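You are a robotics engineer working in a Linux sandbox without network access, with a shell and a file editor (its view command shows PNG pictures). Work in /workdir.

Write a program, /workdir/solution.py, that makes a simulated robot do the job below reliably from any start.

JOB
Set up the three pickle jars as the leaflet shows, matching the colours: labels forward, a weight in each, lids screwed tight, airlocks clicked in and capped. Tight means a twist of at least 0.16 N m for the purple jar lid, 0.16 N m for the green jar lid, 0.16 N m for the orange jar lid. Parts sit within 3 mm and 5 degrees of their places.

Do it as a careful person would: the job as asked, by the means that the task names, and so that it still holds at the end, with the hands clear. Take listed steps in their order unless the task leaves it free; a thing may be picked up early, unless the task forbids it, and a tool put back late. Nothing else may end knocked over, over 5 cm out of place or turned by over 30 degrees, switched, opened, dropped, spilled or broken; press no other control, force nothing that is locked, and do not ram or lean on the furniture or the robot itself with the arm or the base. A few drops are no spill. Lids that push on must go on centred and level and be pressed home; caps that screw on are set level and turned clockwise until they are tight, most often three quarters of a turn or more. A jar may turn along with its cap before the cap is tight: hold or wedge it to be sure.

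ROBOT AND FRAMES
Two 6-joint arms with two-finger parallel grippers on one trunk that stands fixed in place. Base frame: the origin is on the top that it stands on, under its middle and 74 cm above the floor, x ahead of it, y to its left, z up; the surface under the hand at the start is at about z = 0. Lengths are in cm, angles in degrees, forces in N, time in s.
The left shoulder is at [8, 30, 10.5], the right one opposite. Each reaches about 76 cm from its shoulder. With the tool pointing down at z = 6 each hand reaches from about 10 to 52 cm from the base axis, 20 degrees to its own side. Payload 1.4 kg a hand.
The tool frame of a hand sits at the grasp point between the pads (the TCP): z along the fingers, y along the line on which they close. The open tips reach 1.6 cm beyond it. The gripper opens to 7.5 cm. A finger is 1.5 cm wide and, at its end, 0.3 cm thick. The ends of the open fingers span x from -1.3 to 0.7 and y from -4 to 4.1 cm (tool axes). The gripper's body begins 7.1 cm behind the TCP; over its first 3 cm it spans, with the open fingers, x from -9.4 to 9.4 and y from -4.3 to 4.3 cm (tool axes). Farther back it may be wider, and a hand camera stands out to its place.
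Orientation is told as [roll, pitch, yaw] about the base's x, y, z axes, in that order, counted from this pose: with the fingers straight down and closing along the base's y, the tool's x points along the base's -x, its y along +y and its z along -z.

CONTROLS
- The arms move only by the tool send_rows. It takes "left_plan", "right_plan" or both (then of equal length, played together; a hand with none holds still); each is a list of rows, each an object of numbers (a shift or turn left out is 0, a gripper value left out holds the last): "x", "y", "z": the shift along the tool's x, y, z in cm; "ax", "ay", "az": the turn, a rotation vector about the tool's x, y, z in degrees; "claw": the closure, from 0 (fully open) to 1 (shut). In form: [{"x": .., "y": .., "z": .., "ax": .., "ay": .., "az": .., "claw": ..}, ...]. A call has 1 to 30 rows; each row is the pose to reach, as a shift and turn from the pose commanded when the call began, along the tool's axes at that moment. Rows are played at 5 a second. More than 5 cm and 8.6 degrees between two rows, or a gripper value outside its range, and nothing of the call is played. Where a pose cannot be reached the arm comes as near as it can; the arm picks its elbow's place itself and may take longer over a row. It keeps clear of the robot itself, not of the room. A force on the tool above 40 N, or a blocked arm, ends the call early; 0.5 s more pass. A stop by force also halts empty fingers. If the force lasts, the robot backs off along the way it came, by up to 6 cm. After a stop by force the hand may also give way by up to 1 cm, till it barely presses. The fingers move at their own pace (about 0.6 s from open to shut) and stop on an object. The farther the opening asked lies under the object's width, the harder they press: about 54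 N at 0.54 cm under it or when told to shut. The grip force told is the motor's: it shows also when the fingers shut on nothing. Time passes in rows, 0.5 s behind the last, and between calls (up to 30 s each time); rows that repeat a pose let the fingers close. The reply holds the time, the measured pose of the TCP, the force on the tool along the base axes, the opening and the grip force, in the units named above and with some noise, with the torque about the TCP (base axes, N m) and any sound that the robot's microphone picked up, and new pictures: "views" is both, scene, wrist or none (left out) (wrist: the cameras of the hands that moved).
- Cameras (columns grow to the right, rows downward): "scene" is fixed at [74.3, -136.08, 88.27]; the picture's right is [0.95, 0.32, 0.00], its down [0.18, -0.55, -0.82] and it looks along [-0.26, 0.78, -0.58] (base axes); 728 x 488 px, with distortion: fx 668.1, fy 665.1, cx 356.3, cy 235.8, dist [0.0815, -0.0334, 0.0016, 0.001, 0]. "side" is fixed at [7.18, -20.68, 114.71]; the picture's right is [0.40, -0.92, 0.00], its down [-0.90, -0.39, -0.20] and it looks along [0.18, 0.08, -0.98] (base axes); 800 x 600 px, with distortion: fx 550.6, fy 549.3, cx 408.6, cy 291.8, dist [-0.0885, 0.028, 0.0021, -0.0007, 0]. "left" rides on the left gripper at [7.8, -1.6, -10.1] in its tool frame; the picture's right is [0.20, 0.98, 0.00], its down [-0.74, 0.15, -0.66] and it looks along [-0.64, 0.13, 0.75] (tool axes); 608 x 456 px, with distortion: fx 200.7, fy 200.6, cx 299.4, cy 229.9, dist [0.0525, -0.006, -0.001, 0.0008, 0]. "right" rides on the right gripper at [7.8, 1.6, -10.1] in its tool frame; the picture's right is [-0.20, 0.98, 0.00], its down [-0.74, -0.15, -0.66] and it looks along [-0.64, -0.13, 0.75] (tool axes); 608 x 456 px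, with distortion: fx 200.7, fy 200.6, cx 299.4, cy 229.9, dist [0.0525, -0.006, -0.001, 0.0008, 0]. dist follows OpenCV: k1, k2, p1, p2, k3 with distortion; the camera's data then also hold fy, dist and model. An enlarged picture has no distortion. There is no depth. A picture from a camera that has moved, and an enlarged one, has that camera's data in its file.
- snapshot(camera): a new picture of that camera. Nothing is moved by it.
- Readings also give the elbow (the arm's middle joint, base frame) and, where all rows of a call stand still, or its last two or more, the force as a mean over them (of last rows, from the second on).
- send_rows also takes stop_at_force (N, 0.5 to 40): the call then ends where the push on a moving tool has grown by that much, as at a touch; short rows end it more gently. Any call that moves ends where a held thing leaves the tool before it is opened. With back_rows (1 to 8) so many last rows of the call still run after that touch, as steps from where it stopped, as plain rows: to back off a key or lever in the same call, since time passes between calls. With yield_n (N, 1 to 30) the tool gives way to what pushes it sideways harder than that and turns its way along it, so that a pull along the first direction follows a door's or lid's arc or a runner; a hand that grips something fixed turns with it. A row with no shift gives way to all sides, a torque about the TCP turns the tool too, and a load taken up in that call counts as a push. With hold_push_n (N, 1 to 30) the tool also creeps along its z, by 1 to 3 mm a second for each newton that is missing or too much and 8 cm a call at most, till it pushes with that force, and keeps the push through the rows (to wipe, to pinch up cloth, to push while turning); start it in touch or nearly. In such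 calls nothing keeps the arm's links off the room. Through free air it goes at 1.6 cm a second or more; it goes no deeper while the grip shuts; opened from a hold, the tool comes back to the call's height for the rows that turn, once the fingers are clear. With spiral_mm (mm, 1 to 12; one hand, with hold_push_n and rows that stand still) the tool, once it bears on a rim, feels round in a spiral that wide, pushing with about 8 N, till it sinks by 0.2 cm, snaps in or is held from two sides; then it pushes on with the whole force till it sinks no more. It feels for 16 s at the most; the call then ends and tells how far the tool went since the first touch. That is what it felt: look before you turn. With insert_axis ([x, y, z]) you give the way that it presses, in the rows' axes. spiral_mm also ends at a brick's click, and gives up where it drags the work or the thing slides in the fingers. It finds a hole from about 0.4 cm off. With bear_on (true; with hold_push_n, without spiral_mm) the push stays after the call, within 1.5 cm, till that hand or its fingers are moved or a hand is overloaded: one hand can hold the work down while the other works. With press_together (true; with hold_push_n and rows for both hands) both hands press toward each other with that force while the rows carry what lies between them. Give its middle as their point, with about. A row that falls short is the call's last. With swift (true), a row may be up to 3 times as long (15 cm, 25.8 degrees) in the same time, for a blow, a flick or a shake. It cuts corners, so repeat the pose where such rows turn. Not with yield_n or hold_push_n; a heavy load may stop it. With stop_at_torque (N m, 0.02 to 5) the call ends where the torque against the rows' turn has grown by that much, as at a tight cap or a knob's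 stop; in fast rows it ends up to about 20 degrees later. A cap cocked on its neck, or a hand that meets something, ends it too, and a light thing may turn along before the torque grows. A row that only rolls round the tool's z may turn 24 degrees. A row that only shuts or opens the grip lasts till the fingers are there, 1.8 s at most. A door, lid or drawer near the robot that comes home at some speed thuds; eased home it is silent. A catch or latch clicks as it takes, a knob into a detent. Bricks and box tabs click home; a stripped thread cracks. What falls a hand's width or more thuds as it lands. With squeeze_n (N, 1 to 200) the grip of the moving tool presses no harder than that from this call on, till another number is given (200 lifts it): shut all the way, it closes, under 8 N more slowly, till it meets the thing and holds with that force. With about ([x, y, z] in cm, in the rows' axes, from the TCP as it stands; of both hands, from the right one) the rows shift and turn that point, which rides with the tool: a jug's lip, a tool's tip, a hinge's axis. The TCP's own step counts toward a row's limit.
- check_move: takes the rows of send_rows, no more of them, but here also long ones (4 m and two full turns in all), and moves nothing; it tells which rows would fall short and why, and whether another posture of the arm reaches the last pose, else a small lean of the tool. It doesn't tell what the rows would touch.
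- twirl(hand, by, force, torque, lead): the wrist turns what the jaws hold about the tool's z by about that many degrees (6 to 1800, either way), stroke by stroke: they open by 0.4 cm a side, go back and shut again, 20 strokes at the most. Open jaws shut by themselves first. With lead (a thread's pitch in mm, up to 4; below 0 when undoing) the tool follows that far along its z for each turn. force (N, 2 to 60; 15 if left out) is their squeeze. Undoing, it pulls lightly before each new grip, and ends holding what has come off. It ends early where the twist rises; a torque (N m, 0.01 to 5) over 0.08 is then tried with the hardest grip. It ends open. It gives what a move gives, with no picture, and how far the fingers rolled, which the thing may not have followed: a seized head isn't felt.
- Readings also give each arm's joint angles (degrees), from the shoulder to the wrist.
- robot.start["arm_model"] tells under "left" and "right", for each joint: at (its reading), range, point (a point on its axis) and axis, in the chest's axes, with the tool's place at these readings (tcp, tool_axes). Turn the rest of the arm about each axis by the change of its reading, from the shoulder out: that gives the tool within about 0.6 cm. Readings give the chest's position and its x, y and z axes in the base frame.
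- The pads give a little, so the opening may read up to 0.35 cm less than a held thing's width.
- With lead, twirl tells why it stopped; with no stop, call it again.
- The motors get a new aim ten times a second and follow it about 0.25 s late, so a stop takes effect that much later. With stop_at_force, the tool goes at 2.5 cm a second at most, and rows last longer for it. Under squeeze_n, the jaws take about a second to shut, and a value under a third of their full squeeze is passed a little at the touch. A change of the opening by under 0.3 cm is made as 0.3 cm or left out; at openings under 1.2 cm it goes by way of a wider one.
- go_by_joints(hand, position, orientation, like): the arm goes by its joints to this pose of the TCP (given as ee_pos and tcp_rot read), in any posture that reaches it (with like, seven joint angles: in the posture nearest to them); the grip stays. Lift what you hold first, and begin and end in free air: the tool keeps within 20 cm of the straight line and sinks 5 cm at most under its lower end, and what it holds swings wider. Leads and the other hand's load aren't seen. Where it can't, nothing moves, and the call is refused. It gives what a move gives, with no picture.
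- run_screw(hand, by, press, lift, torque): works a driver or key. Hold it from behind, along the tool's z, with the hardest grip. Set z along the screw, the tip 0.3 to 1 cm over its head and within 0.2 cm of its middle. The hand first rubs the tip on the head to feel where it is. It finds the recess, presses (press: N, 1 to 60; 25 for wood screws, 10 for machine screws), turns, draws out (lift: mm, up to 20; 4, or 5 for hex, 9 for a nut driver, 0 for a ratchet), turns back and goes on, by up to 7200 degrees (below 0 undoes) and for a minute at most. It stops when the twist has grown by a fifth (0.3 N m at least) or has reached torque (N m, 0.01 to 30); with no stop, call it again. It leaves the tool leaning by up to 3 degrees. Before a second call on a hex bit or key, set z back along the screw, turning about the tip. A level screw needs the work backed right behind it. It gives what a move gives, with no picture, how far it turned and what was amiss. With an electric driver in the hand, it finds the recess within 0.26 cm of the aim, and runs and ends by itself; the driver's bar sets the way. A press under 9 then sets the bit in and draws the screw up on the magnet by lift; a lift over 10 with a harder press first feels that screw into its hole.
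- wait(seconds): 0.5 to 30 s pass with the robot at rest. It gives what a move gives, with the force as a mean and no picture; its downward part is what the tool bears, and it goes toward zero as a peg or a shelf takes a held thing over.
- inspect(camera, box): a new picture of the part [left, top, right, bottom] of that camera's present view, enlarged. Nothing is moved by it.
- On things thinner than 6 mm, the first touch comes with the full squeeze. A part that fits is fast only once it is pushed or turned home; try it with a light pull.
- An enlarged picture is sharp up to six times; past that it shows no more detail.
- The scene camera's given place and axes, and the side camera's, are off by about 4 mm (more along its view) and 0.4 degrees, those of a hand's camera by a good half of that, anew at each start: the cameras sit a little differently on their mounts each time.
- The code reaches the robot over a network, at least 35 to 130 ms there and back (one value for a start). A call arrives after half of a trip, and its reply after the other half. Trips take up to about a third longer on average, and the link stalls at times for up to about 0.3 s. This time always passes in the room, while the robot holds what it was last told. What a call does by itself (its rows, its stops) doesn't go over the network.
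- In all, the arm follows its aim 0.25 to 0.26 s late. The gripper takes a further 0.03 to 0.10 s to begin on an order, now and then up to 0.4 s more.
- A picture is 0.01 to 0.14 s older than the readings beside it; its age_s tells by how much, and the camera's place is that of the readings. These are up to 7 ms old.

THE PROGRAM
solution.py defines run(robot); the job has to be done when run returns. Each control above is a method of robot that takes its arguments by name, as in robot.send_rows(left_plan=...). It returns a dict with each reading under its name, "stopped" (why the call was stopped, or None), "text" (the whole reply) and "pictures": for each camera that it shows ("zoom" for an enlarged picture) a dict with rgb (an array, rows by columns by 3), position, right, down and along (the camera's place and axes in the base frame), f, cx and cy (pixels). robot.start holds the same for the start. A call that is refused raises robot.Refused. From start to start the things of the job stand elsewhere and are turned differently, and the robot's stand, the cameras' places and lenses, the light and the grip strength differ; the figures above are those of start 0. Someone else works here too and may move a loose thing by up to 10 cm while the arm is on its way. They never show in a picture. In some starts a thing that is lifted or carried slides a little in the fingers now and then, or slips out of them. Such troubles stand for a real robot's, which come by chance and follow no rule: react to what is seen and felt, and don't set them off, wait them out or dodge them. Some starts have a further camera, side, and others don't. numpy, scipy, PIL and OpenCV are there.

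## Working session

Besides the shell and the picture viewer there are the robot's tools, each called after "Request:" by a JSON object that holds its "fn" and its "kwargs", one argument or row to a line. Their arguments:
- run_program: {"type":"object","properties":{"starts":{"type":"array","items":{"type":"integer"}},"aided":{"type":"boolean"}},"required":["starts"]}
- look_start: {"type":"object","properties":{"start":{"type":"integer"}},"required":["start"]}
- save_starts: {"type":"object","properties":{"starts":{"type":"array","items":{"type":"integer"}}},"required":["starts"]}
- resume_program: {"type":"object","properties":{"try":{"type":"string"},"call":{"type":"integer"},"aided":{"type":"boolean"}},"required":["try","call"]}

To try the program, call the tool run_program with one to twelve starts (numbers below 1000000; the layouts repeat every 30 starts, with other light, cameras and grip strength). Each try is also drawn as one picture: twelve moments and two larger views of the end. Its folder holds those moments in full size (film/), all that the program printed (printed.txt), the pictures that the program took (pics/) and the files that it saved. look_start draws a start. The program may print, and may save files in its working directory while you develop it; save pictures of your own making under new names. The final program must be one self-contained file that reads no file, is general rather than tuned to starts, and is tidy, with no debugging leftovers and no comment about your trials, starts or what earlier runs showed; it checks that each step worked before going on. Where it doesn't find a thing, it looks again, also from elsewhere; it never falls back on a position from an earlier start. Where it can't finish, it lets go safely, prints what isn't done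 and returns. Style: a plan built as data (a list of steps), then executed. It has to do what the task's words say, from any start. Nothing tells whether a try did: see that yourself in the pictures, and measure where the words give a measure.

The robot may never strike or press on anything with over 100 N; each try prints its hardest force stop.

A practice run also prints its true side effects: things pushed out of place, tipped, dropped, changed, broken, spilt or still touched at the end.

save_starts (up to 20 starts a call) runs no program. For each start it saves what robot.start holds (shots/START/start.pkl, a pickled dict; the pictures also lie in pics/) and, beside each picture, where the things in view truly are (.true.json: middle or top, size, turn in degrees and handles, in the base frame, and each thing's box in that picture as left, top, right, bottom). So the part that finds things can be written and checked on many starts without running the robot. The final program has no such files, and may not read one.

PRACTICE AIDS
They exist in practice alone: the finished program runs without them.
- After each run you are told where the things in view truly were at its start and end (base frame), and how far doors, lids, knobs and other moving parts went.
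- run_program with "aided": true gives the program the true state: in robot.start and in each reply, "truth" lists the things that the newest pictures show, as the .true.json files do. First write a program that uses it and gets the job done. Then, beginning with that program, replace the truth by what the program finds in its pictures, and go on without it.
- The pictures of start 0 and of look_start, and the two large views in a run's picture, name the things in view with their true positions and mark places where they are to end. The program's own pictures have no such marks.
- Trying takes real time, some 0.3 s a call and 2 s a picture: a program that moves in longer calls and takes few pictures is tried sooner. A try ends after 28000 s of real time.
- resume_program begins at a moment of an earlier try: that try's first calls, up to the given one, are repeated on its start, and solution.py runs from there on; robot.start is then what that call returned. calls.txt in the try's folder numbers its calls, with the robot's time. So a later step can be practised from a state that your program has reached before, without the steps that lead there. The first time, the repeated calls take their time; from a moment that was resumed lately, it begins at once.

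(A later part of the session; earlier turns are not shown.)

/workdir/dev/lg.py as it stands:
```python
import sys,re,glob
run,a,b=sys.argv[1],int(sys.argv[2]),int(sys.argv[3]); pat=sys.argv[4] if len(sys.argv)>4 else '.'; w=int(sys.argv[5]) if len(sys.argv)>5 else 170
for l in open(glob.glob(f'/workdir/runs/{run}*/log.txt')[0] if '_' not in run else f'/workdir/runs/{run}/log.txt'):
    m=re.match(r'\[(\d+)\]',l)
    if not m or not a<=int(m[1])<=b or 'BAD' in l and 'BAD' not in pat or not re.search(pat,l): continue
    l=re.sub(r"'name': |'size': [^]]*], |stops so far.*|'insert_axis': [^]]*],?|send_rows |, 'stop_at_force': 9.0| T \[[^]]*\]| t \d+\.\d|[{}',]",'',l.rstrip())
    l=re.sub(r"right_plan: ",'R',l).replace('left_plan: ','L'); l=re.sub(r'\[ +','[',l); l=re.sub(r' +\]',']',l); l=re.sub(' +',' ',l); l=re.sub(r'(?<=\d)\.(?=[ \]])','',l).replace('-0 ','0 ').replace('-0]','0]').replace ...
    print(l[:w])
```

```bash
cd /workdir/dev; python lg.py 041_start71 205 262 '' 190 | grep -v 'identify [a-z ]*NO' | cut -c1-190 | head -75
```

```text
[205] R2 pos [59.89 -13.76 4.5] F [-0.7 0.2 -0.7] w 0.0 44.8
[206] R6 hold_push_n: 2 pos [60.07 -13.69 3.21] F [-0.35 -0.28 1.87] w 0.0 45.6
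[207] R14 hold_push_n: 2 pos [57.81 -16.16 3.16] F [3.7 1.3 4.2] w 0.0 45.0
[208] R5 pos [57.26 -16.43 5.86] F [0.8 0.4 -1.3] w 0.0 45.0
[209] R2 pos [57.75 -16.26 6.99] F [0.1 0.9 -1.7] w 0.0 45.4
[210] ~ purple jar lid [51.6 -14.8 1.2] -> [51.4 -14.8 1.2] yaw 153.0 152.0 tilt 0
[210] ~ green jar lid [59.3 -14.0 1.2] -> [57.0 -16.6 1.2] yaw 62.0 60.0 tilt 0
[210] m green lid ok q 0.72 vis 0.94 moved [-0.1 -0.2 0.1 0 0 0] at [57.36 -16.59 0.92] lean 0.6 err [0.36 0.01 -0.28] tilt 0 yaw 60.0 20 right
[211] == pick green lid@[57.36 -16.59 0.79] Move(right cost 4.3 final to [12 4 0] tilts [19.37 20])
[212] R2 pos [57.73 -16.29 7.11] F [1.97 0.18 -0.33] w 7.51 0.2
[213] R17 pos [57.02 -16.53 6.42] F [-4.9 -1.6 -1.8] w 7.51 0.1
[214] R1 pos [56.96 -16.66 5.76] F [5.1 1.5 0.9] w 7.51 0.1
[215] m green lid ok q 0.68 vis 0.91 moved [-0.2 0.1 0.1 0 0 0] at [57.1 -16.52 0.89] lean 0.6 err [0.1 0.08 -0.31] tilt 0 yaw 60.0 10 right
[216] R1 pos [56.92 -16.69 6.06] F [4.7 0.5 0.4] w 7.51 0.2
[217] R1 pos [56.69 -16.7 6.18] F [4.4 0.6 0.7] w 7.51 0.1
[218] m green lid ok q 0.66 vis 0.91 moved [0 0 0.1 0 0 0] at [57.12 -16.51 0.86] lean 0.7 err [0.12 0.09 -0.34] tilt 0 yaw 60.0 10 right
[219] R7 pos [56.81 -16.64 2.74] F [5.0 1.1 0.9] w 7.51 0.1
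[220] R1 pos [56.74 -16.64 2.3] F [4.3 0.9 1.0] w 7.51 0.0
[221] R5 squeeze_n: 40 pos [56.79 -16.67 2.35] F [2.78 0.7 0.0] w 5.77 34.0
[222] R3 pos [56.95 -16.57 5.6] F [-5.6 -1.1 -1.5] w 5.77 34.5
[223] ~ purple jar lid [51.4 -14.8 1.2] -> [51.6 -14.7 4.5] yaw 152.0 152.0 tilt 1
[223] held green lid ok q 0.57 vis 0.89 moved [0.1 0.1 0 -0.1 -0.1 -0.1] at [57.37 -16.36 4.15] lean 0.1 err [0.17 0.04 -0.45] tilt 1 yaw 60.0 10 right
[223] == put_down right arr(1 4 4)
[224] R30 pos [11.36 3.17 5.72] F [-0.1 -0.5 0.7] w 5.77 34.1
[225] ~ purple jar lid [51.6 -14.7 4.5] -> [37.8 -3.8 3.8] yaw 152.0 170.0 tilt 0
[225] held green lid ok q 0.62 vis 0.89 moved [0 0.1 0 0.1 0.1 0.1] at [11.98 3.89 4.42] lean 0.6 err [0.28 0.59 0.22] tilt 1 yaw 140.0 90 right
[226] R5 pos [11.37 3.27 3.28] F [-0.1 -0.1 1.0] w 5.77 34.3
[227] R6 hold_push_n: 2 pos [11.31 3.24 2.76] F [0.11 -0.22 1.2] w 5.77 34.4
[228] R3 squeeze_n: 1 pos [11.32 3.27 2.69] F [0.21 -0.35 2.57] w 5.83 6.0
[229] R2 pos [11.34 3.3 2.7] F [-0.37 -0.87 0.19] w 7.42 0.1
[230] R4 pos [11.38 3.39 6.57] F [0.6 0.3 -0.9] w 7.42 0.2
[231] ~ green jar lid [11.7 3.3 4.2] -> [11.8 3.4 1.2] yaw 140.0 141.0 tilt 0
[231] m green lid ok q 0.74 vis 1.00 moved [0 0 0.3 0 -0.1 0] at [11.96 3.95 1.51] lean 0.1 err [0.16 0.55 0.31] tilt 0 yaw 141.0 90 right
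[233] m purple lid NO q 0.00 vis 1.00 moved [0 0 0 0 0 0] at [51.23 -14.69 1.2] lean 0.0 err [13.43 -10.89 -2.6] tilt 0 yaw 170.0 0 side
[234] m purple lid NO q 0.00 vis 1.00 moved [0 0 0 0 0 0] at [51.23 -14.69 1.2] lean 0.0 err [13.43 -10.89 -2.6] tilt 0 yaw 170.0 0 scene
[234] == lose purple lid@[51.23 -14.69 1.2]
[234] !! lose the purple lid is no longer where it was
[234] !! lay_out the purple lid is no longer where it was
[234] == recover
[235] wait seconds: 0.5 pos [11.39 3.41 6.59] F [0.08 0.34 -1.02] w 7.42 0.0
[236] wait seconds: 0.5 pos [11.39 3.42 6.6] F [-0.02 0.42 -0.5] w 7.42 0.1
[237] R5 pos [11.39 3.34 12.53] F [0.7 0.0 -1.6] w 7.42 0.0
[237] == search
[239] identify purple airlock ok q 0.19 vis 1.00 [0 0 0 0 0 0.44] moved [0.5 0.4 0 -1.8 1 -0.1] at [56.71 -0.37 4.15] lean 2.1 err [40.11 -11.47 2.65] tilt 90 yaw 127.0 60 merit -0.31
[240] identify purple airlock ok q 0.17 vis 1.00 [0 0 0 0 0 0.37] moved [0.4 0.4 0 -1.9 -0.2 -0.7] at [45.23 -0.2 4.15] lean 1.9 err [28.63 -11.3 2.65] tilt 90 yaw 127.0 96 merit -0.32
[241] identify purple lid ok q 0.56 vis 1.00 [0.72 0.36 0.57 0] moved [0.5 -0.8 0.1 0 0 0] at [37.91 -3.67 2.15] lean 0.0 err [0.11 0.13 -1.65] tilt 0 yaw 170.0 0 merit 0.12
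[243] identify purple airlock ok q 0.11 vis 1.00 [0 0 0 0 0 0.28] moved [1.6 0.9 0 -2.1 0 0.2] at [57.75 0.16 4.14] lean 2.1 err [41.15 -10.94 2.64] tilt 90 yaw 127.0 90 merit -0.35
[244] identify purple airlock ok q 0.15 vis 1.00 [0 0 0 0.01 0 0.4] moved [-0.6 0.2 0 -0.3 -2.6 -0.2] at [44.13 -1.8 4.16] lean 2.6 err [27.53 -12.9 2.66] tilt 90 yaw 127.0 174 merit -0.32
[245] identify purple lid ok q 0.64 vis 1.00 [0.73 0.5 0.75 0] moved [-0.7 -0.7 0.3 0 0.1 0] at [36.17 -4.13 2.28] lean 0.1 err [-1.63 -0.33 -1.52] tilt 0 yaw 170.0 0 merit 0.25
[245] == set_upright
[245] == lay_out
[248] m weight NO q 0.95 vis 0.21 moved [0 0 0 0 0 0] at [1.41 10.64 1.23] lean 0.0 err [0.21 0.74 0.03] tilt 0 yaw 118.0 0 side
[249] m weight ok q 0.90 vis 1.00 moved [0.1 0.1 0 0 0 0] at [1.48 10.74 1.2] lean 0.0 err [0.28 0.84 0] tilt 0 yaw 118.0 0 scene
[249] == get_at purple lid@[36.17 -4.13 2.28] arr(180 4 4) arr(180 1)
[249] !! get_at the purple lid is out of reach
[249] !! lay_out the purple lid is out of reach
[249] == recover
[250] wait seconds: 0.5 pos [11.44 3.42 12.68] F [-0.01 0.12 -0.15] w 7.42 0.1
[251] wait seconds: 0.5 pos [11.44 3.42 12.68] F [0.29 0.09 -0.3] w 7.42 0.0
[251] == search
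[253] identify purple airlock ok q 0.18 vis 1.00 [0 0 0 0 0 0.42] moved [0.4 0.4 0 -1.6 2 0.1] at [56.66 -0.36 4.15] lean 2.6 err [40.06 -11.46 2.65] tilt 90 yaw 127.0 40 merit -0.31
[254] identify purple airlock ok q 0.17 vis 1.00 [0 0 0 0 0 0.38] moved [0.3 0.4 0 -1.9 0.2 -0.1] at [45.2 -0.2 4.15] lean 1.9 err [28.6 -11.3 2.65] tilt 90 yaw 127.0 84 merit -0.32
[255] identify purple lid ok q 0.56 vis 1.00 [0.72 0.36 0.57 0] moved [0.5 -0.8 0.1 0 0 0] at [37.91 -3.67 2.15] lean 0.0 err [0.11 0.13 -1.65] tilt 0 yaw 170.0 0 merit 0.06
[257] identify purple airlock ok q 0.12 vis 1.00 [0 0 0 0 0 0.31] moved [1.6 0.9 0 -2 0.2 0.3] at [57.74 0.16 4.14] lean 2.0 err [41.14 -10.94 2.64] tilt 90 yaw 127.0 84 merit -0.34
[258] identify purple airlock ok q 0.15 vis 1.00 [0 0 0 0.01 0 0.4] moved [-0.6 0.2 0 -0.2 -2.5 -0.3] at [44.12 -1.8 4.16] lean 2.5 err [27.52 -12.9 2.66] tilt 90 yaw 127.0 175 merit -0.32
[259] identify purple lid ok q 0.64 vis 1.00 [0.72 0.5 0.75 0] moved [-0.7 -0.7 0.3 0 0.1 0] at [36.16 -4.13 2.28] lean 0.1 err [-1.64 -0.33 -1.52] tilt 0 yaw 170.0 0 merit 0.19
[259] == set_upright
[259] == lay_out
[261] == get_at purple lid@[36.16 -4.13 2.28] arr(180 4 4) arr(180 1)
[261] !! get_at the purple lid is out of reach
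[261] !! lay_out the purple lid is out of reach
[261] == recover
[262] wait seconds: 0.5 pos [11.43 3.41 12.69] F [0.19 0.0 -0.03] w 7.42 0.1
```

```bash
cd /workdir/dev; python lg.py 041_start64 238 268 '' 190 | cut -c1-190 | head -60
```

```text
[238] sight_rack rack ok q 0.80 vis 0.83 moved [0.1 0.2 0.2 0.4 -0.2 0.1] at [37.15 -19.66 1.38] lean 0.4 left
[239] L1 pos [30.93 -16.04 15.13] F [-0.7 1.2 -0.1] w 7.49 0.0
[240] L1 pos [31.02 -16.2 14.72] F [-1.3 4.1 -1.6] w 7.49 0.0
[241] sight_rack rack ok q 0.81 vis 0.82 moved [0 0 0.1 0 0 -0.1] at [36.9 -19.78 1.27] lean 0.0 left
[242] L21 pos [7.81 16.53 14.38] F [0.7 -1.3 1.4] w 7.49 0.0
[243] L1 pos [7.34 16.57 14.34] F [0.4 -1.0 0.1] w 7.49 0.1
[244] m orange jar ok q 0.67 vis 1.00 moved [0.1 -0.1 -0.6 0 0.1 -1.2] at [9.74 16.31 4.06] lean 0.2 err [0.34 0.01 -0.64] tilt 0 yaw 119.0 30 left labels [-0.6 0 -0.6 0]
[245] L27 pos [10.08 15.85 14.05] F [0.3 0.6 0.1] w 7.49 0.0
[246] m orange jar ok q 1.09 vis 1.00 moved [0.2 0.1 -0.5 0 0.1 -0.8] at [9.89 16.54 4.16] lean 0.2 err [0.49 0.24 -0.54] tilt 0 yaw 119.0 29 left labels [-0.6 1.2 -0.6 0]
[246] == pick orange jar@[9.88 16.54 4.01] Move(left cost 9.5 via to [16 16 0] tilts [10.12 10])
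[247] L2 pos [8.5 15.23 13.35] F [1.1 -0.3 2.0] w 7.49 0.0
[248] m orange jar ok q 1.12 vis 1.00 moved [0 0 -0.6 0.1 0 -0.3] at [9.86 16.51 4.15] lean 0.3 err [0.46 0.21 -0.55] tilt 0 yaw 119.0 119 left labels [2 -0.6 0 -0.6]
[249] L1 pos [8.46 15.1 12.95] F [1.0 0.6 0.7] w 7.49 0.0
[250] L1 pos [8.53 15.26 12.75] F [0.7 0.8 -0.7] w 7.49 0.0
[251] m orange jar ok q 1.08 vis 1.00 moved [0 0 -0.5 0.1 0 0] at [9.91 16.51 4.18] lean 0.4 err [0.51 0.21 -0.52] tilt 0 yaw 119.0 119 left labels [2 -0.6 0 -0.6]
[252] L13 pos [8.6 15.22 7.71] F [0.7 0.5 1.1] w 7.49 0.0 left hand out of reach approached as far as the arm can: row 12 (row 12: the arm would meet the robots body; short by 0.8 cm and 0.0
[253] L3 pos [8.6 15.22 7.71] F [-0.5 0.1 0.6] w 7.49 0.2 left hand out of reach approached as far as the arm can: row 1 (row 1: the arm would meet the robots body; short by 0.5 cm and 0.0 d
[254] L3 pos [8.6 15.22 7.7] F [0.1 0.2 0.7] w 7.49 0.0 left hand out of reach approached as far as the arm can: row 1 (row 1: the arm would meet the robots body; short by 0.4 cm and 0.0 deg
[254] !! pick the left hand is held back
[254] !! put_in the left hand is held back
[254] == recover
[255] wait seconds: 0.5 pos [27.19 -37.11 21.23] F [-0.06 0.18 -0.08] w 4.54 0.1
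[256] L4 pos [8.5 15.15 13.0] F [1.5 1.5 -1.5] w 7.49 0.1
[257] wait seconds: 0.5 pos [27.19 -37.11 21.23] F [-0.04 0.21 0.19] w 4.54 0.1
[257] == search
[257] == set_upright
[257] == put_in jar orange
[259] == pick orange jar@[9.91 16.51 4.01] Move(left cost 11.9 via to [36 16 0] tilts [25.3 25])
[260] L9 pos [9.49 15.61 13.26] F [0.1 -0.6 1.1] w 7.49 0.1
[261] m orange jar ok q 1.14 vis 1.00 moved [0 0.2 -0.6 0.1 0 0.1] at [9.73 16.46 4.13] lean 0.4 err [0.33 0.16 -0.57] tilt 0 yaw 119.0 119 left labels [2 -0.6 0 -0.6]
[262] L2 pos [9.09 15.28 12.79] F [1.4 -0.5 1.4] w 7.49 0.0
[263] m orange jar ok q 1.13 vis 1.00 moved [0 0.1 -0.6 0.1 0 -0.2] at [9.67 16.42 4.12] lean 0.5 err [0.27 0.12 -0.58] tilt 0 yaw 119.0 118 left labels [2 -0.6 0 -0.6]
[264] L13 pos [9.0 15.38 7.74] F [0.1 -0.5 1.1] w 7.49 0.0 left hand out of reach approached as far as the arm can: row 11 (row 11: the arm would meet the robots body; short by 0.5 cm and 0.
[265] L3 pos [9.0 15.38 7.73] F [0.7 -0.3 1.4] w 7.49 0.1 left hand out of reach approached as far as the arm can: row 1 (row 1: the arm would meet the robots body; short by 0.5 cm and 0.0 d
[266] L3 pos [9.0 15.39 7.73] F [0.0 -0.3 0.8] w 7.49 0.0 left hand out of reach approached as far as the arm can: row 1 (row 1: the arm would meet the robots body; short by 0.5 cm and 0.0 d
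[266] !! pick the left hand is held back
[266] !! put_in the left hand is held back
[266] == recover
[267] wait seconds: 0.5 pos [27.18 -37.11 21.23] F [-0.01 0.02 -0.1] w 4.54 0.1
[268] L4 pos [9.11 15.2 13.15] F [0.2 0.4 -1.8] w 7.49 0.0
```

```bash
cd /workdir; cat src/g_planning.py
```

```text
# ---------------------------------------------------------------- planning

AZIMUTHS = np.arange(0, 360, 10.0)
REGRASP_COST = 3.0
RISE = {'jar': 7.0, 'weight': 4.5, 'lid': 4.0, 'airlock': 4.5, 'cap': 4.0, 'stand': 4.0}
PLAY = {'jar': 1.9, 'weight': 2.0, 'lid': 1.7, 'airlock': 1.55, 'cap': 1.65, 'stand': 1.8}  # between open fingers
# Tilted more than this, a hand gives way sideways under a push, sees its load edge-on, and has no room in a jar's neck.
FITTING_TILTS = {'weight': (20, 25), 'lid': (10, 30), 'cap': (15, 30)}
# The z at which the fingers take a part that has fallen over: from the side of its top, and of its foot.
UPSET_GRIP_Z = {'jar': (4.2, 4.2), 'weight': (0.45, 0.45), 'lid': (1.1, 0.6), 'cap': (1.1, 0.3)}
# Where a finger hooks a thing to drag it: how far behind its middle, how high, and how far the tip goes beyond.
HOOKS = {'weight': (0.7, 2.45, 1.0), 'lid': (0.97, 2.4, 1.0), 'airlock': (0.5, 2.9, 1.8), 'cap': (1.88, 1.6, 1.0)}


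def grasps(thing):
    """The tool poses that can hold a thing, in the thing's frame, and how little each is liked."""
    if thing.upset:
        tilts, rolls = grid(np.r_[23:162:4], (0, 180)).T
        pads = frame(np.outer(np.where(tilts < 90, *UPSET_GRIP_Z[thing.kind]), Z)) @ facing(180, tilts, rolls)
        return pads @ frame(-Z), np.zeros(len(pads))
    if thing.kind == 'airlock':
        azimuths, tilts, rolls = grid((180,), np.r_[19:162:7], (0, 180)).T
    else:
        sides = {'jar': (0, 90, 180, 270), 'stand': (0, 180)}.get(thing.kind, (0,))
        azimuths, tilts, rolls = grid(sides, np.r_[{'jar': 10, 'weight': 5}.get(thing.kind, -20):46:5, 48, 51], (0,)).T
    liking = 0.025 * np.abs(tilts - {'jar': 20, 'weight': 25, 'airlock': 70}.get(thing.kind, 15))
    pads = frame(thing.shape.grip_z * Z) @ facing(azimuths, tilts, rolls)
    if thing.kind == 'airlock':
        azimuths, rolls = grid(np.r_[135:226:15], (-90, 90)).T
        pads = np.concatenate([pads, frame(thing.shape.middle * Z) @ facing(azimuths, 90, rolls)])
        liking = np.r_[liking, 5 + 0.025 * np.abs(azimuths - 180)]
    return pads @ frame(-Z), liking


def width_for(thing, grasp):
    """A thing's width between the pads. These may also hold an airlock from end to end, and a weight by its disc."""
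    endwise, by_disc = np.abs(grasp[..., 2, 1]) > 0.7, (thing.kind == 'weight') & (place(grasp @ frame(Z))[..., 2] < 1)
    return np.select([endwise, by_disc], [2 * thing.shape.middle, 3.8], thing.shape.grip_width)


def opening_for(thing, grasp):
    return np.minimum(width_for(thing, grasp) + PLAY[thing.kind], FULLY_OPEN)


def fitting_costs(thing):
    """The extra cost of each grasp for fitting a part. In the hand, a jar is measured by its label."""
    holds, _ = grasps(thing)
    if thing.kind in FITTING_TILTS:
        tilts = np.degrees(np.arcsin(holds[:, 0, 2]))
        return 0.4 * np.abs(tilts - np.clip(tilts, *FITTING_TILTS[thing.kind]))
    return 12 * (holds[:, 1, 0] > -0.3) * (thing.kind == 'jar')


def likenesses(thing, pose):
    """The pose and those that look the same."""
    if thing.kind in ('jar', 'stand'):
        return pose[None]
    if not 45 < lean(pose) < 135:
        return pose @ spin(Z, AZIMUTHS)
    return pose @ spin(Z, bearing(pose[2, :2]) + np.arange(-24, 25, 6))


def resting(thing, spots, yaws, tilt=None):
    """The poses, by spot and yaw, of a thing that leans so (by default: about as now) with its middle over the spots."""
    if tilt is None:
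        tilt = min(thing.shape.tilts, key=lambda tilt: abs(tilt - lean(thing.pose)))
    return frame(np.pad(spots, ((0, 0), (0, 1)))[:, None], np.outer(yaws, Z)) @ stance(thing.kind, tilt)


def as_balls(points):
    return np.concatenate([points, np.zeros(points.shape[:-1] + (1,))], -1)


def room_round(thing, poses, solids):
    return clearance(as_balls(apply(poses, thing.points(np.eye(4)))), solids)


def hardship(arm, tools, opening, solids, least=0.35, easy=2.0):
    """How awkward each tool pose is: 0 with room all round, infinite out of reach or nearer than least to anything."""
    stack = tools.reshape(-1, 4, 4)
    if not len(stack):
        return np.zeros(0)
    joints = arm.calibration.joints(arm.hand, stack)
    room = np.minimum(joints - JOINT_LOW, JOINT_HIGH - joints).min(-1)
    cost = np.where(room > min(14 * least, 5), 1.5 * ramp(room, 15, 0) + np.abs(joints[:, 4:]) @ [0.005, 0.003], np.inf)
    for shunned in arm.shunned:
        cost += 2 * (norm(place(stack) - place(shunned)) < 8) * ramp(norm(stack[:, :3, :3] - shunned[:3, :3]).max(1), 0.5, 0)
    able = np.flatnonzero(np.isfinite(cost))
    for some in np.array_split(able, 1 + len(able) // 400) if len(able) else ():
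        gap = least_gap(arm, stack[some], joints[some], opening, solids, None, easy)
        cost[some] += np.where(gap < least, np.inf, 4 * ramp(gap, easy, 0) ** 2)
    return cost.reshape(tools.shape[:-2])


def least_gap(arm, tools, joints, opening, solids, load, enough):
    """The gap that arm, hand and load leave. The fingertips may come closer to the table than the rest."""
    own = hand_balls(arm.hand, opening)
    hand = carried(tools, own if load is None else np.vstack([own, as_balls(load)]))
    balls = np.concatenate([hand, arm_balls(arm.hand, joints)], 1)
    over_table = balls[..., 2] - balls[..., 3]
    over_table[:, np.flatnonzero(own[:, 2] > 0)] *= 3
    from_upper_arm = apply(np.linalg.inv(links(arm.hand, joints)[0]), hand[..., :3])
    from_upper_arm[..., 2] -= np.clip(from_upper_arm[..., 2], 0, UPPER_ARM)
    return np.min([clearance(balls, solids, enough), over_table.min(1),
                   (norm(from_upper_arm) - hand[..., 3] - 4.5).min(1)], 0)


def grasp_costs(arm, thing, poses, solids):
    """How awkward it is to come down on a thing at each of these poses with each grasp."""
    holds, liking = grasps(thing)
    tools = poses[:, None] @ holds
    cost = np.zeros(tools.shape[:2]) + liking + (0 if arm.calibrated else 1.5)
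    openings = opening_for(thing, holds)
    for share, opening in itertools.product((0, 1, 0.5), np.unique(openings)):
        able = np.isfinite(cost) & (openings == opening)
        raised = moved(tools[able], share * RISE[thing.kind] * Z)
        cost[able] += hardship(arm, raised, opening, solids) * (1 if share == 0 else 0.3)
    return cost


def placing_costs(arm, thing, poses, solids):
    """The same for bringing the thing there, which takes room for the thing itself."""
    room = room_round(thing, poses, solids)
    return grasp_costs(arm, thing, poses, solids) + np.where(room < 0.3, np.inf, 3 * ramp(room, 3.5, 0))[:, None]


def taking_cost(thing, solids):
    return min(grasp_costs(arm, thing, likenesses(thing, thing.pose), solids[arm]).min() for arm in solids)


def onward_costs(thing, rests, parking, ending):
    """For each resting pose, the cost of going on from it or from one that looks the same."""
    onward = np.min([(parking[arm] + ending[arm].min(0)).min(1) for arm in parking], 0).reshape(rests.shape[:2])
    if thing.kind in ROUND and abs(thing.pose[2, 2]) > 0.9:
        onward[:] = onward.min(1, keepdims=True)
    return onward.ravel()


@dataclass
class Move:
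    """Taking a thing up at one pose and bringing it to another."""
    arm: Arm
    start: np.ndarray
    grasp: np.ndarray
    end: np.ndarray
    cost: float  # of this move and of those that have to follow
    final: bool

    @property
    def tools(self):
        return np.array([self.start, self.end]) @ self.grasp


def cheapest_move(thing, goals, extras, rests, solids):
    """The first move of the easiest way to one of the goals, by way of up to two resting poses; or None.

    There are extra costs by goal and grasp, and each arm has its own solids.
    """
    holds, _ = grasps(thing)
    starts = likenesses(thing, thing.pose)
    taking = {arm: grasp_costs(arm, thing, starts, solids[arm]) for arm in solids}
    if not any(np.isfinite(costs).any() for costs in taking.values()):
        return None

    def best(ends, costs, final):
        totals = {arm: taking[arm].min(0) + costs[arm].min(0) for arm in solids}
        arm = min(solids, key=lambda arm: totals[arm].min())
        hold = totals[arm].argmin()
        return Move(arm, starts[taking[arm][:, hold].argmin()], holds[hold], ends[costs[arm][:, hold].argmin()],
                    totals[arm][hold], final)

    ending = {arm: placing_costs(arm, thing, goals, solids[arm]) + extras for arm in solids}
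    move = best(goals, ending, True)
    least = sum(min(costs.min() for costs in both.values()) for both in (taking, ending))
    if move.cost > least + REGRASP_COST and len(rests):
        parking = {arm: placing_costs(arm, thing, rests.reshape(-1, 4, 4), solids[arm]) for arm in solids}
        for _ in range(2):
            onward = onward_costs(thing, rests, parking, ending) + REGRASP_COST
            ending = {arm: parking[arm] + onward[:, None] for arm in solids}
            move = min(move, best(rests.reshape(-1, 4, 4), ending, False), key=lambda move: move.cost)
    return move if np.isfinite(move.cost) else None


@dataclass
class Drag:
    """Pulling a thing along the table with the back of a shut finger."""
    arm: Arm
    hook: np.ndarray  # the tool's pose, counted from the spot under the thing's middle
    pull: np.ndarray  # the finger's way in one stroke
    gain: np.ndarray  # the thing's way in one stroke
    tools: np.ndarray  # on the thing, raised over it, and along the stroke
    cost: float


def hooks(thing, heading):
    """Tool poses that hook a thing's far edge or bear on its top, counted from the spot under its middle.

    With them come their costs, and the finger's and the thing's way in one stroke.
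    """
    behind, height, beyond = HOOKS[thing.kind]
    out = spin(Z, heading)[:3, 0]
    contact, pull, gain = behind * out, -4 * out, -3.3 * out
    if thing.kind == 'airlock':
        axis = unit(thing.pose[:3, 2] * [1, 1, 0])
        if abs(axis @ out) > 0.85:
            contact, beyond = axis * (3.35 if axis @ out > 0 else -1.05), 1.0
        else:
            contact, pull, gain = contact + axis, -3 * out, -1.7 * unit(out - axis * (axis @ out))
    tilts, rolls, hooked = grid((50, 56, 62, 66, 70, 73), (-90, 90), (1, 0)).T
    offsets = np.outer(np.sign(rolls) * (0.3 + 0.115 * beyond * hooked), Y) + np.outer(beyond * hooked - 1.6, Z)
    tools = frame(np.outer(hooked, contact) + height * Z) @ facing(heading, tilts, rolls) @ frame(offsets)
    return tools, 0.03 * tilts + 8 * (1 - hooked), pull, gain


def cheapest_drag(thing, solids):
    """The first stroke of the easiest drag toward a place where the thing can be taken up; or None."""
    if thing.kind not in HOOKS or thing.upset or np.isfinite(taking_cost(thing, solids)):
        return None
    drags, spot = [], thing.middle * [1, 1, 0]
    for arm, turn in itertools.product(solids, range(-60, 61, 10)):
        way = spot - BASES[arm.hand]
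        choices, costs, pull, gain = hooks(thing, bearing(way) + turn)
        tools = moved(choices[:, None], spot + 0.4 * Z + np.outer((0, 0, 0.5, 1), pull))
        tools[:, 1] = turned(tools[:, 1], np.degrees(3.1) * np.cross(way, Z) / norm(way) ** 2, BASES[arm.hand])
        raised = [solid.at(frame(1.8 * Z)) for solid in solids[arm]]  # the stretched arm sags
        costs += hardship(arm, tools, 0, raised, least=0.2) @ [1, 0.3, 0.15, 0.15]
        if np.isfinite(costs.min()):
            poses = moved(thing.pose, np.outer(np.arange(1, 9), gain))
            free = np.minimum.accumulate(room_round(thing, poses, solids[arm])) > 0.3
            taking = [grasp_costs(arm, thing, likenesses(thing, pose), solids[arm]).min() for pose in poses[free]]
            nearer = norm(way) - norm(way + gain)
            onward = np.min(taking + np.arange(len(taking)), initial=30 - 3 * nearer if free[0] and nearer > 0.5 else np.inf)
            drags.append(Drag(arm, choices[costs.argmin()], pull, gain, tools[costs.argmin()], costs.min() + onward))
    return min((drag for drag in drags if np.isfinite(drag.cost)), key=lambda drag: drag.cost, default=None)


def within_limits(arm, tools):
    """The poses, or those near them that the arm can take."""
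    joints = np.clip(arm.calibration.joints(arm.hand, tools, JOINT_LOW[2] + 3), JOINT_LOW + 3, JOINT_HIGH - 3)
    return arm.calibration.tool(arm.hand, forward(arm.hand, joints))


def sweep(arm, start, end, parts):
    """Poses between two, swinging round the arm's base and about the vertical, so that a load stays upright."""
    ends = moved(np.array([start, end]), -BASES[arm.hand])
    headings = bearing(place(ends))
    ends = spin(-Z, headings) @ ends
    twists = wrapped(bearing(ends[:, :3, 1]) - 90)
    first, last = spin(-Z, twists) @ frame(-place(ends)) @ ends
    share = np.c_[1 - parts, parts]
    tools = frame(share @ place(ends), np.outer(share @ twists, Z)) @ first @ frame(turn=np.outer(parts, between(first, last)[3:]))
    return moved(spin(Z, share @ headings) @ tools, BASES[arm.hand])


def leg(arm, start, end):
    """Poses from one to another: in a sweep if there is a load and the joints allow, else straight by the joints."""
    first, last = backward(arm.hand, start), backward(arm.hand, end)
    count = math.ceil(max(np.abs(last - first).max() / 5, norm(place(end) - place(start)) / 2, 1))
    for _ in range(2):
        parts = np.linspace(0, 1, count + 1)
        tools = forward(arm.hand, np.linspace(first, last, count + 1))
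        if arm.held:
            swept = sweep(arm, start, end, parts)
            joints = arm.calibration.joints(arm.hand, swept[1:-1])
            if ((joints > JOINT_LOW + 2) & (joints < JOINT_HIGH - 2)).all() and (np.abs(np.diff(joints, axis=0)) < 20).all():
                tools = swept
        steps = between(tools[:-1], tools[1:])
        count = math.ceil(count * max(norm(steps[:, :3]).max() / 2.8, norm(steps[:, 3:]).max() / 7, 1))
    return tools[1:]


def route(arm, goal, solids, random):
    """The best of several ways from where the tool is to a goal, or None."""
    start = arm.tool
    load = arm.held.points(arm.hold) if arm.held else None

    def gaps(tools):
        return least_gap(arm, tools, backward(arm.hand, tools), arm.opening, solids, load, 3.0)

    def rate(*stops):
        """By how much a way through these poses comes too near to anything, its cost, and its poses."""
        tools = np.concatenate([leg(arm, *pair) for pair in zip(stops, stops[1:])])
        gap = gaps(tools)
        if gap.min() < min(0.8, end_gaps.min() - 0.2) or (gap < 0).sum() > 2:
            return np.inf, np.inf, tools
        cost = 0.03 * len(tools) + 0.5 * (ramp(gap, 3, 0) ** 2).sum()
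        if arm.held:
            leaning = lean(tools @ arm.hold).max() - lean(ends @ arm.hold).max()
            cost += 0.1 * place(tools)[:, 2].max() + 0.05 * leaning
            if arm.held.kind == 'jar' and leaning > 12:
                return np.inf, np.inf, tools
        wanted = np.minimum(1.5, (end_gaps + 0.25 * norm(place(tools)[:, None] - place(ends))).min(1) - 0.15)
        return np.maximum(wanted - gap, 0).sum(), cost, tools

    def above(tool, z):
        return within_limits(arm, moved(tool, max(0, z - place(tool)[2]) * Z))

    def beside(tool):
        tilted = tool @ spin(Y, 0 if arm.held and arm.held.kind == 'jar' else random.normal(0, 8))
        return within_limits(arm, moved(swung(tilted, random.normal(0, 15)), random.normal(3 * Z, random.uniform(2, 8))))

    ends = np.array([start, goal])
    end_gaps, height = gaps(ends), place(ends)[:, 2].max()
    ways = [rate(start, goal)] + [rate(start, above(start, height + more), above(goal, height + more), goal)
                                  for more in (0.5, 3, 6, 10, 15, 22)]
    trees = [[[start]], [[goal]]]  # the clear ways that have been found from either end
    for count in range(600):
        if min(way[0] for way in ways) <= 0.01 * count:
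            break
        own, others = trees[count % 2], trees[1 - count % 2]
        path = own[random.integers(len(own))]
        path = path + [beside(path[-1])]
        if rate(*path[-2:])[0] < 0.1 + 0.005 * count:
            own.append(path)
            stops = path + others[random.integers(len(others))][::-1]
            ways.append(rate(*(stops[::-1] if count % 2 else stops)))
    _, cost, tools = min(ways, key=lambda way: 10 * way[0] + way[1])
    return tools if np.isfinite(cost) else None
```

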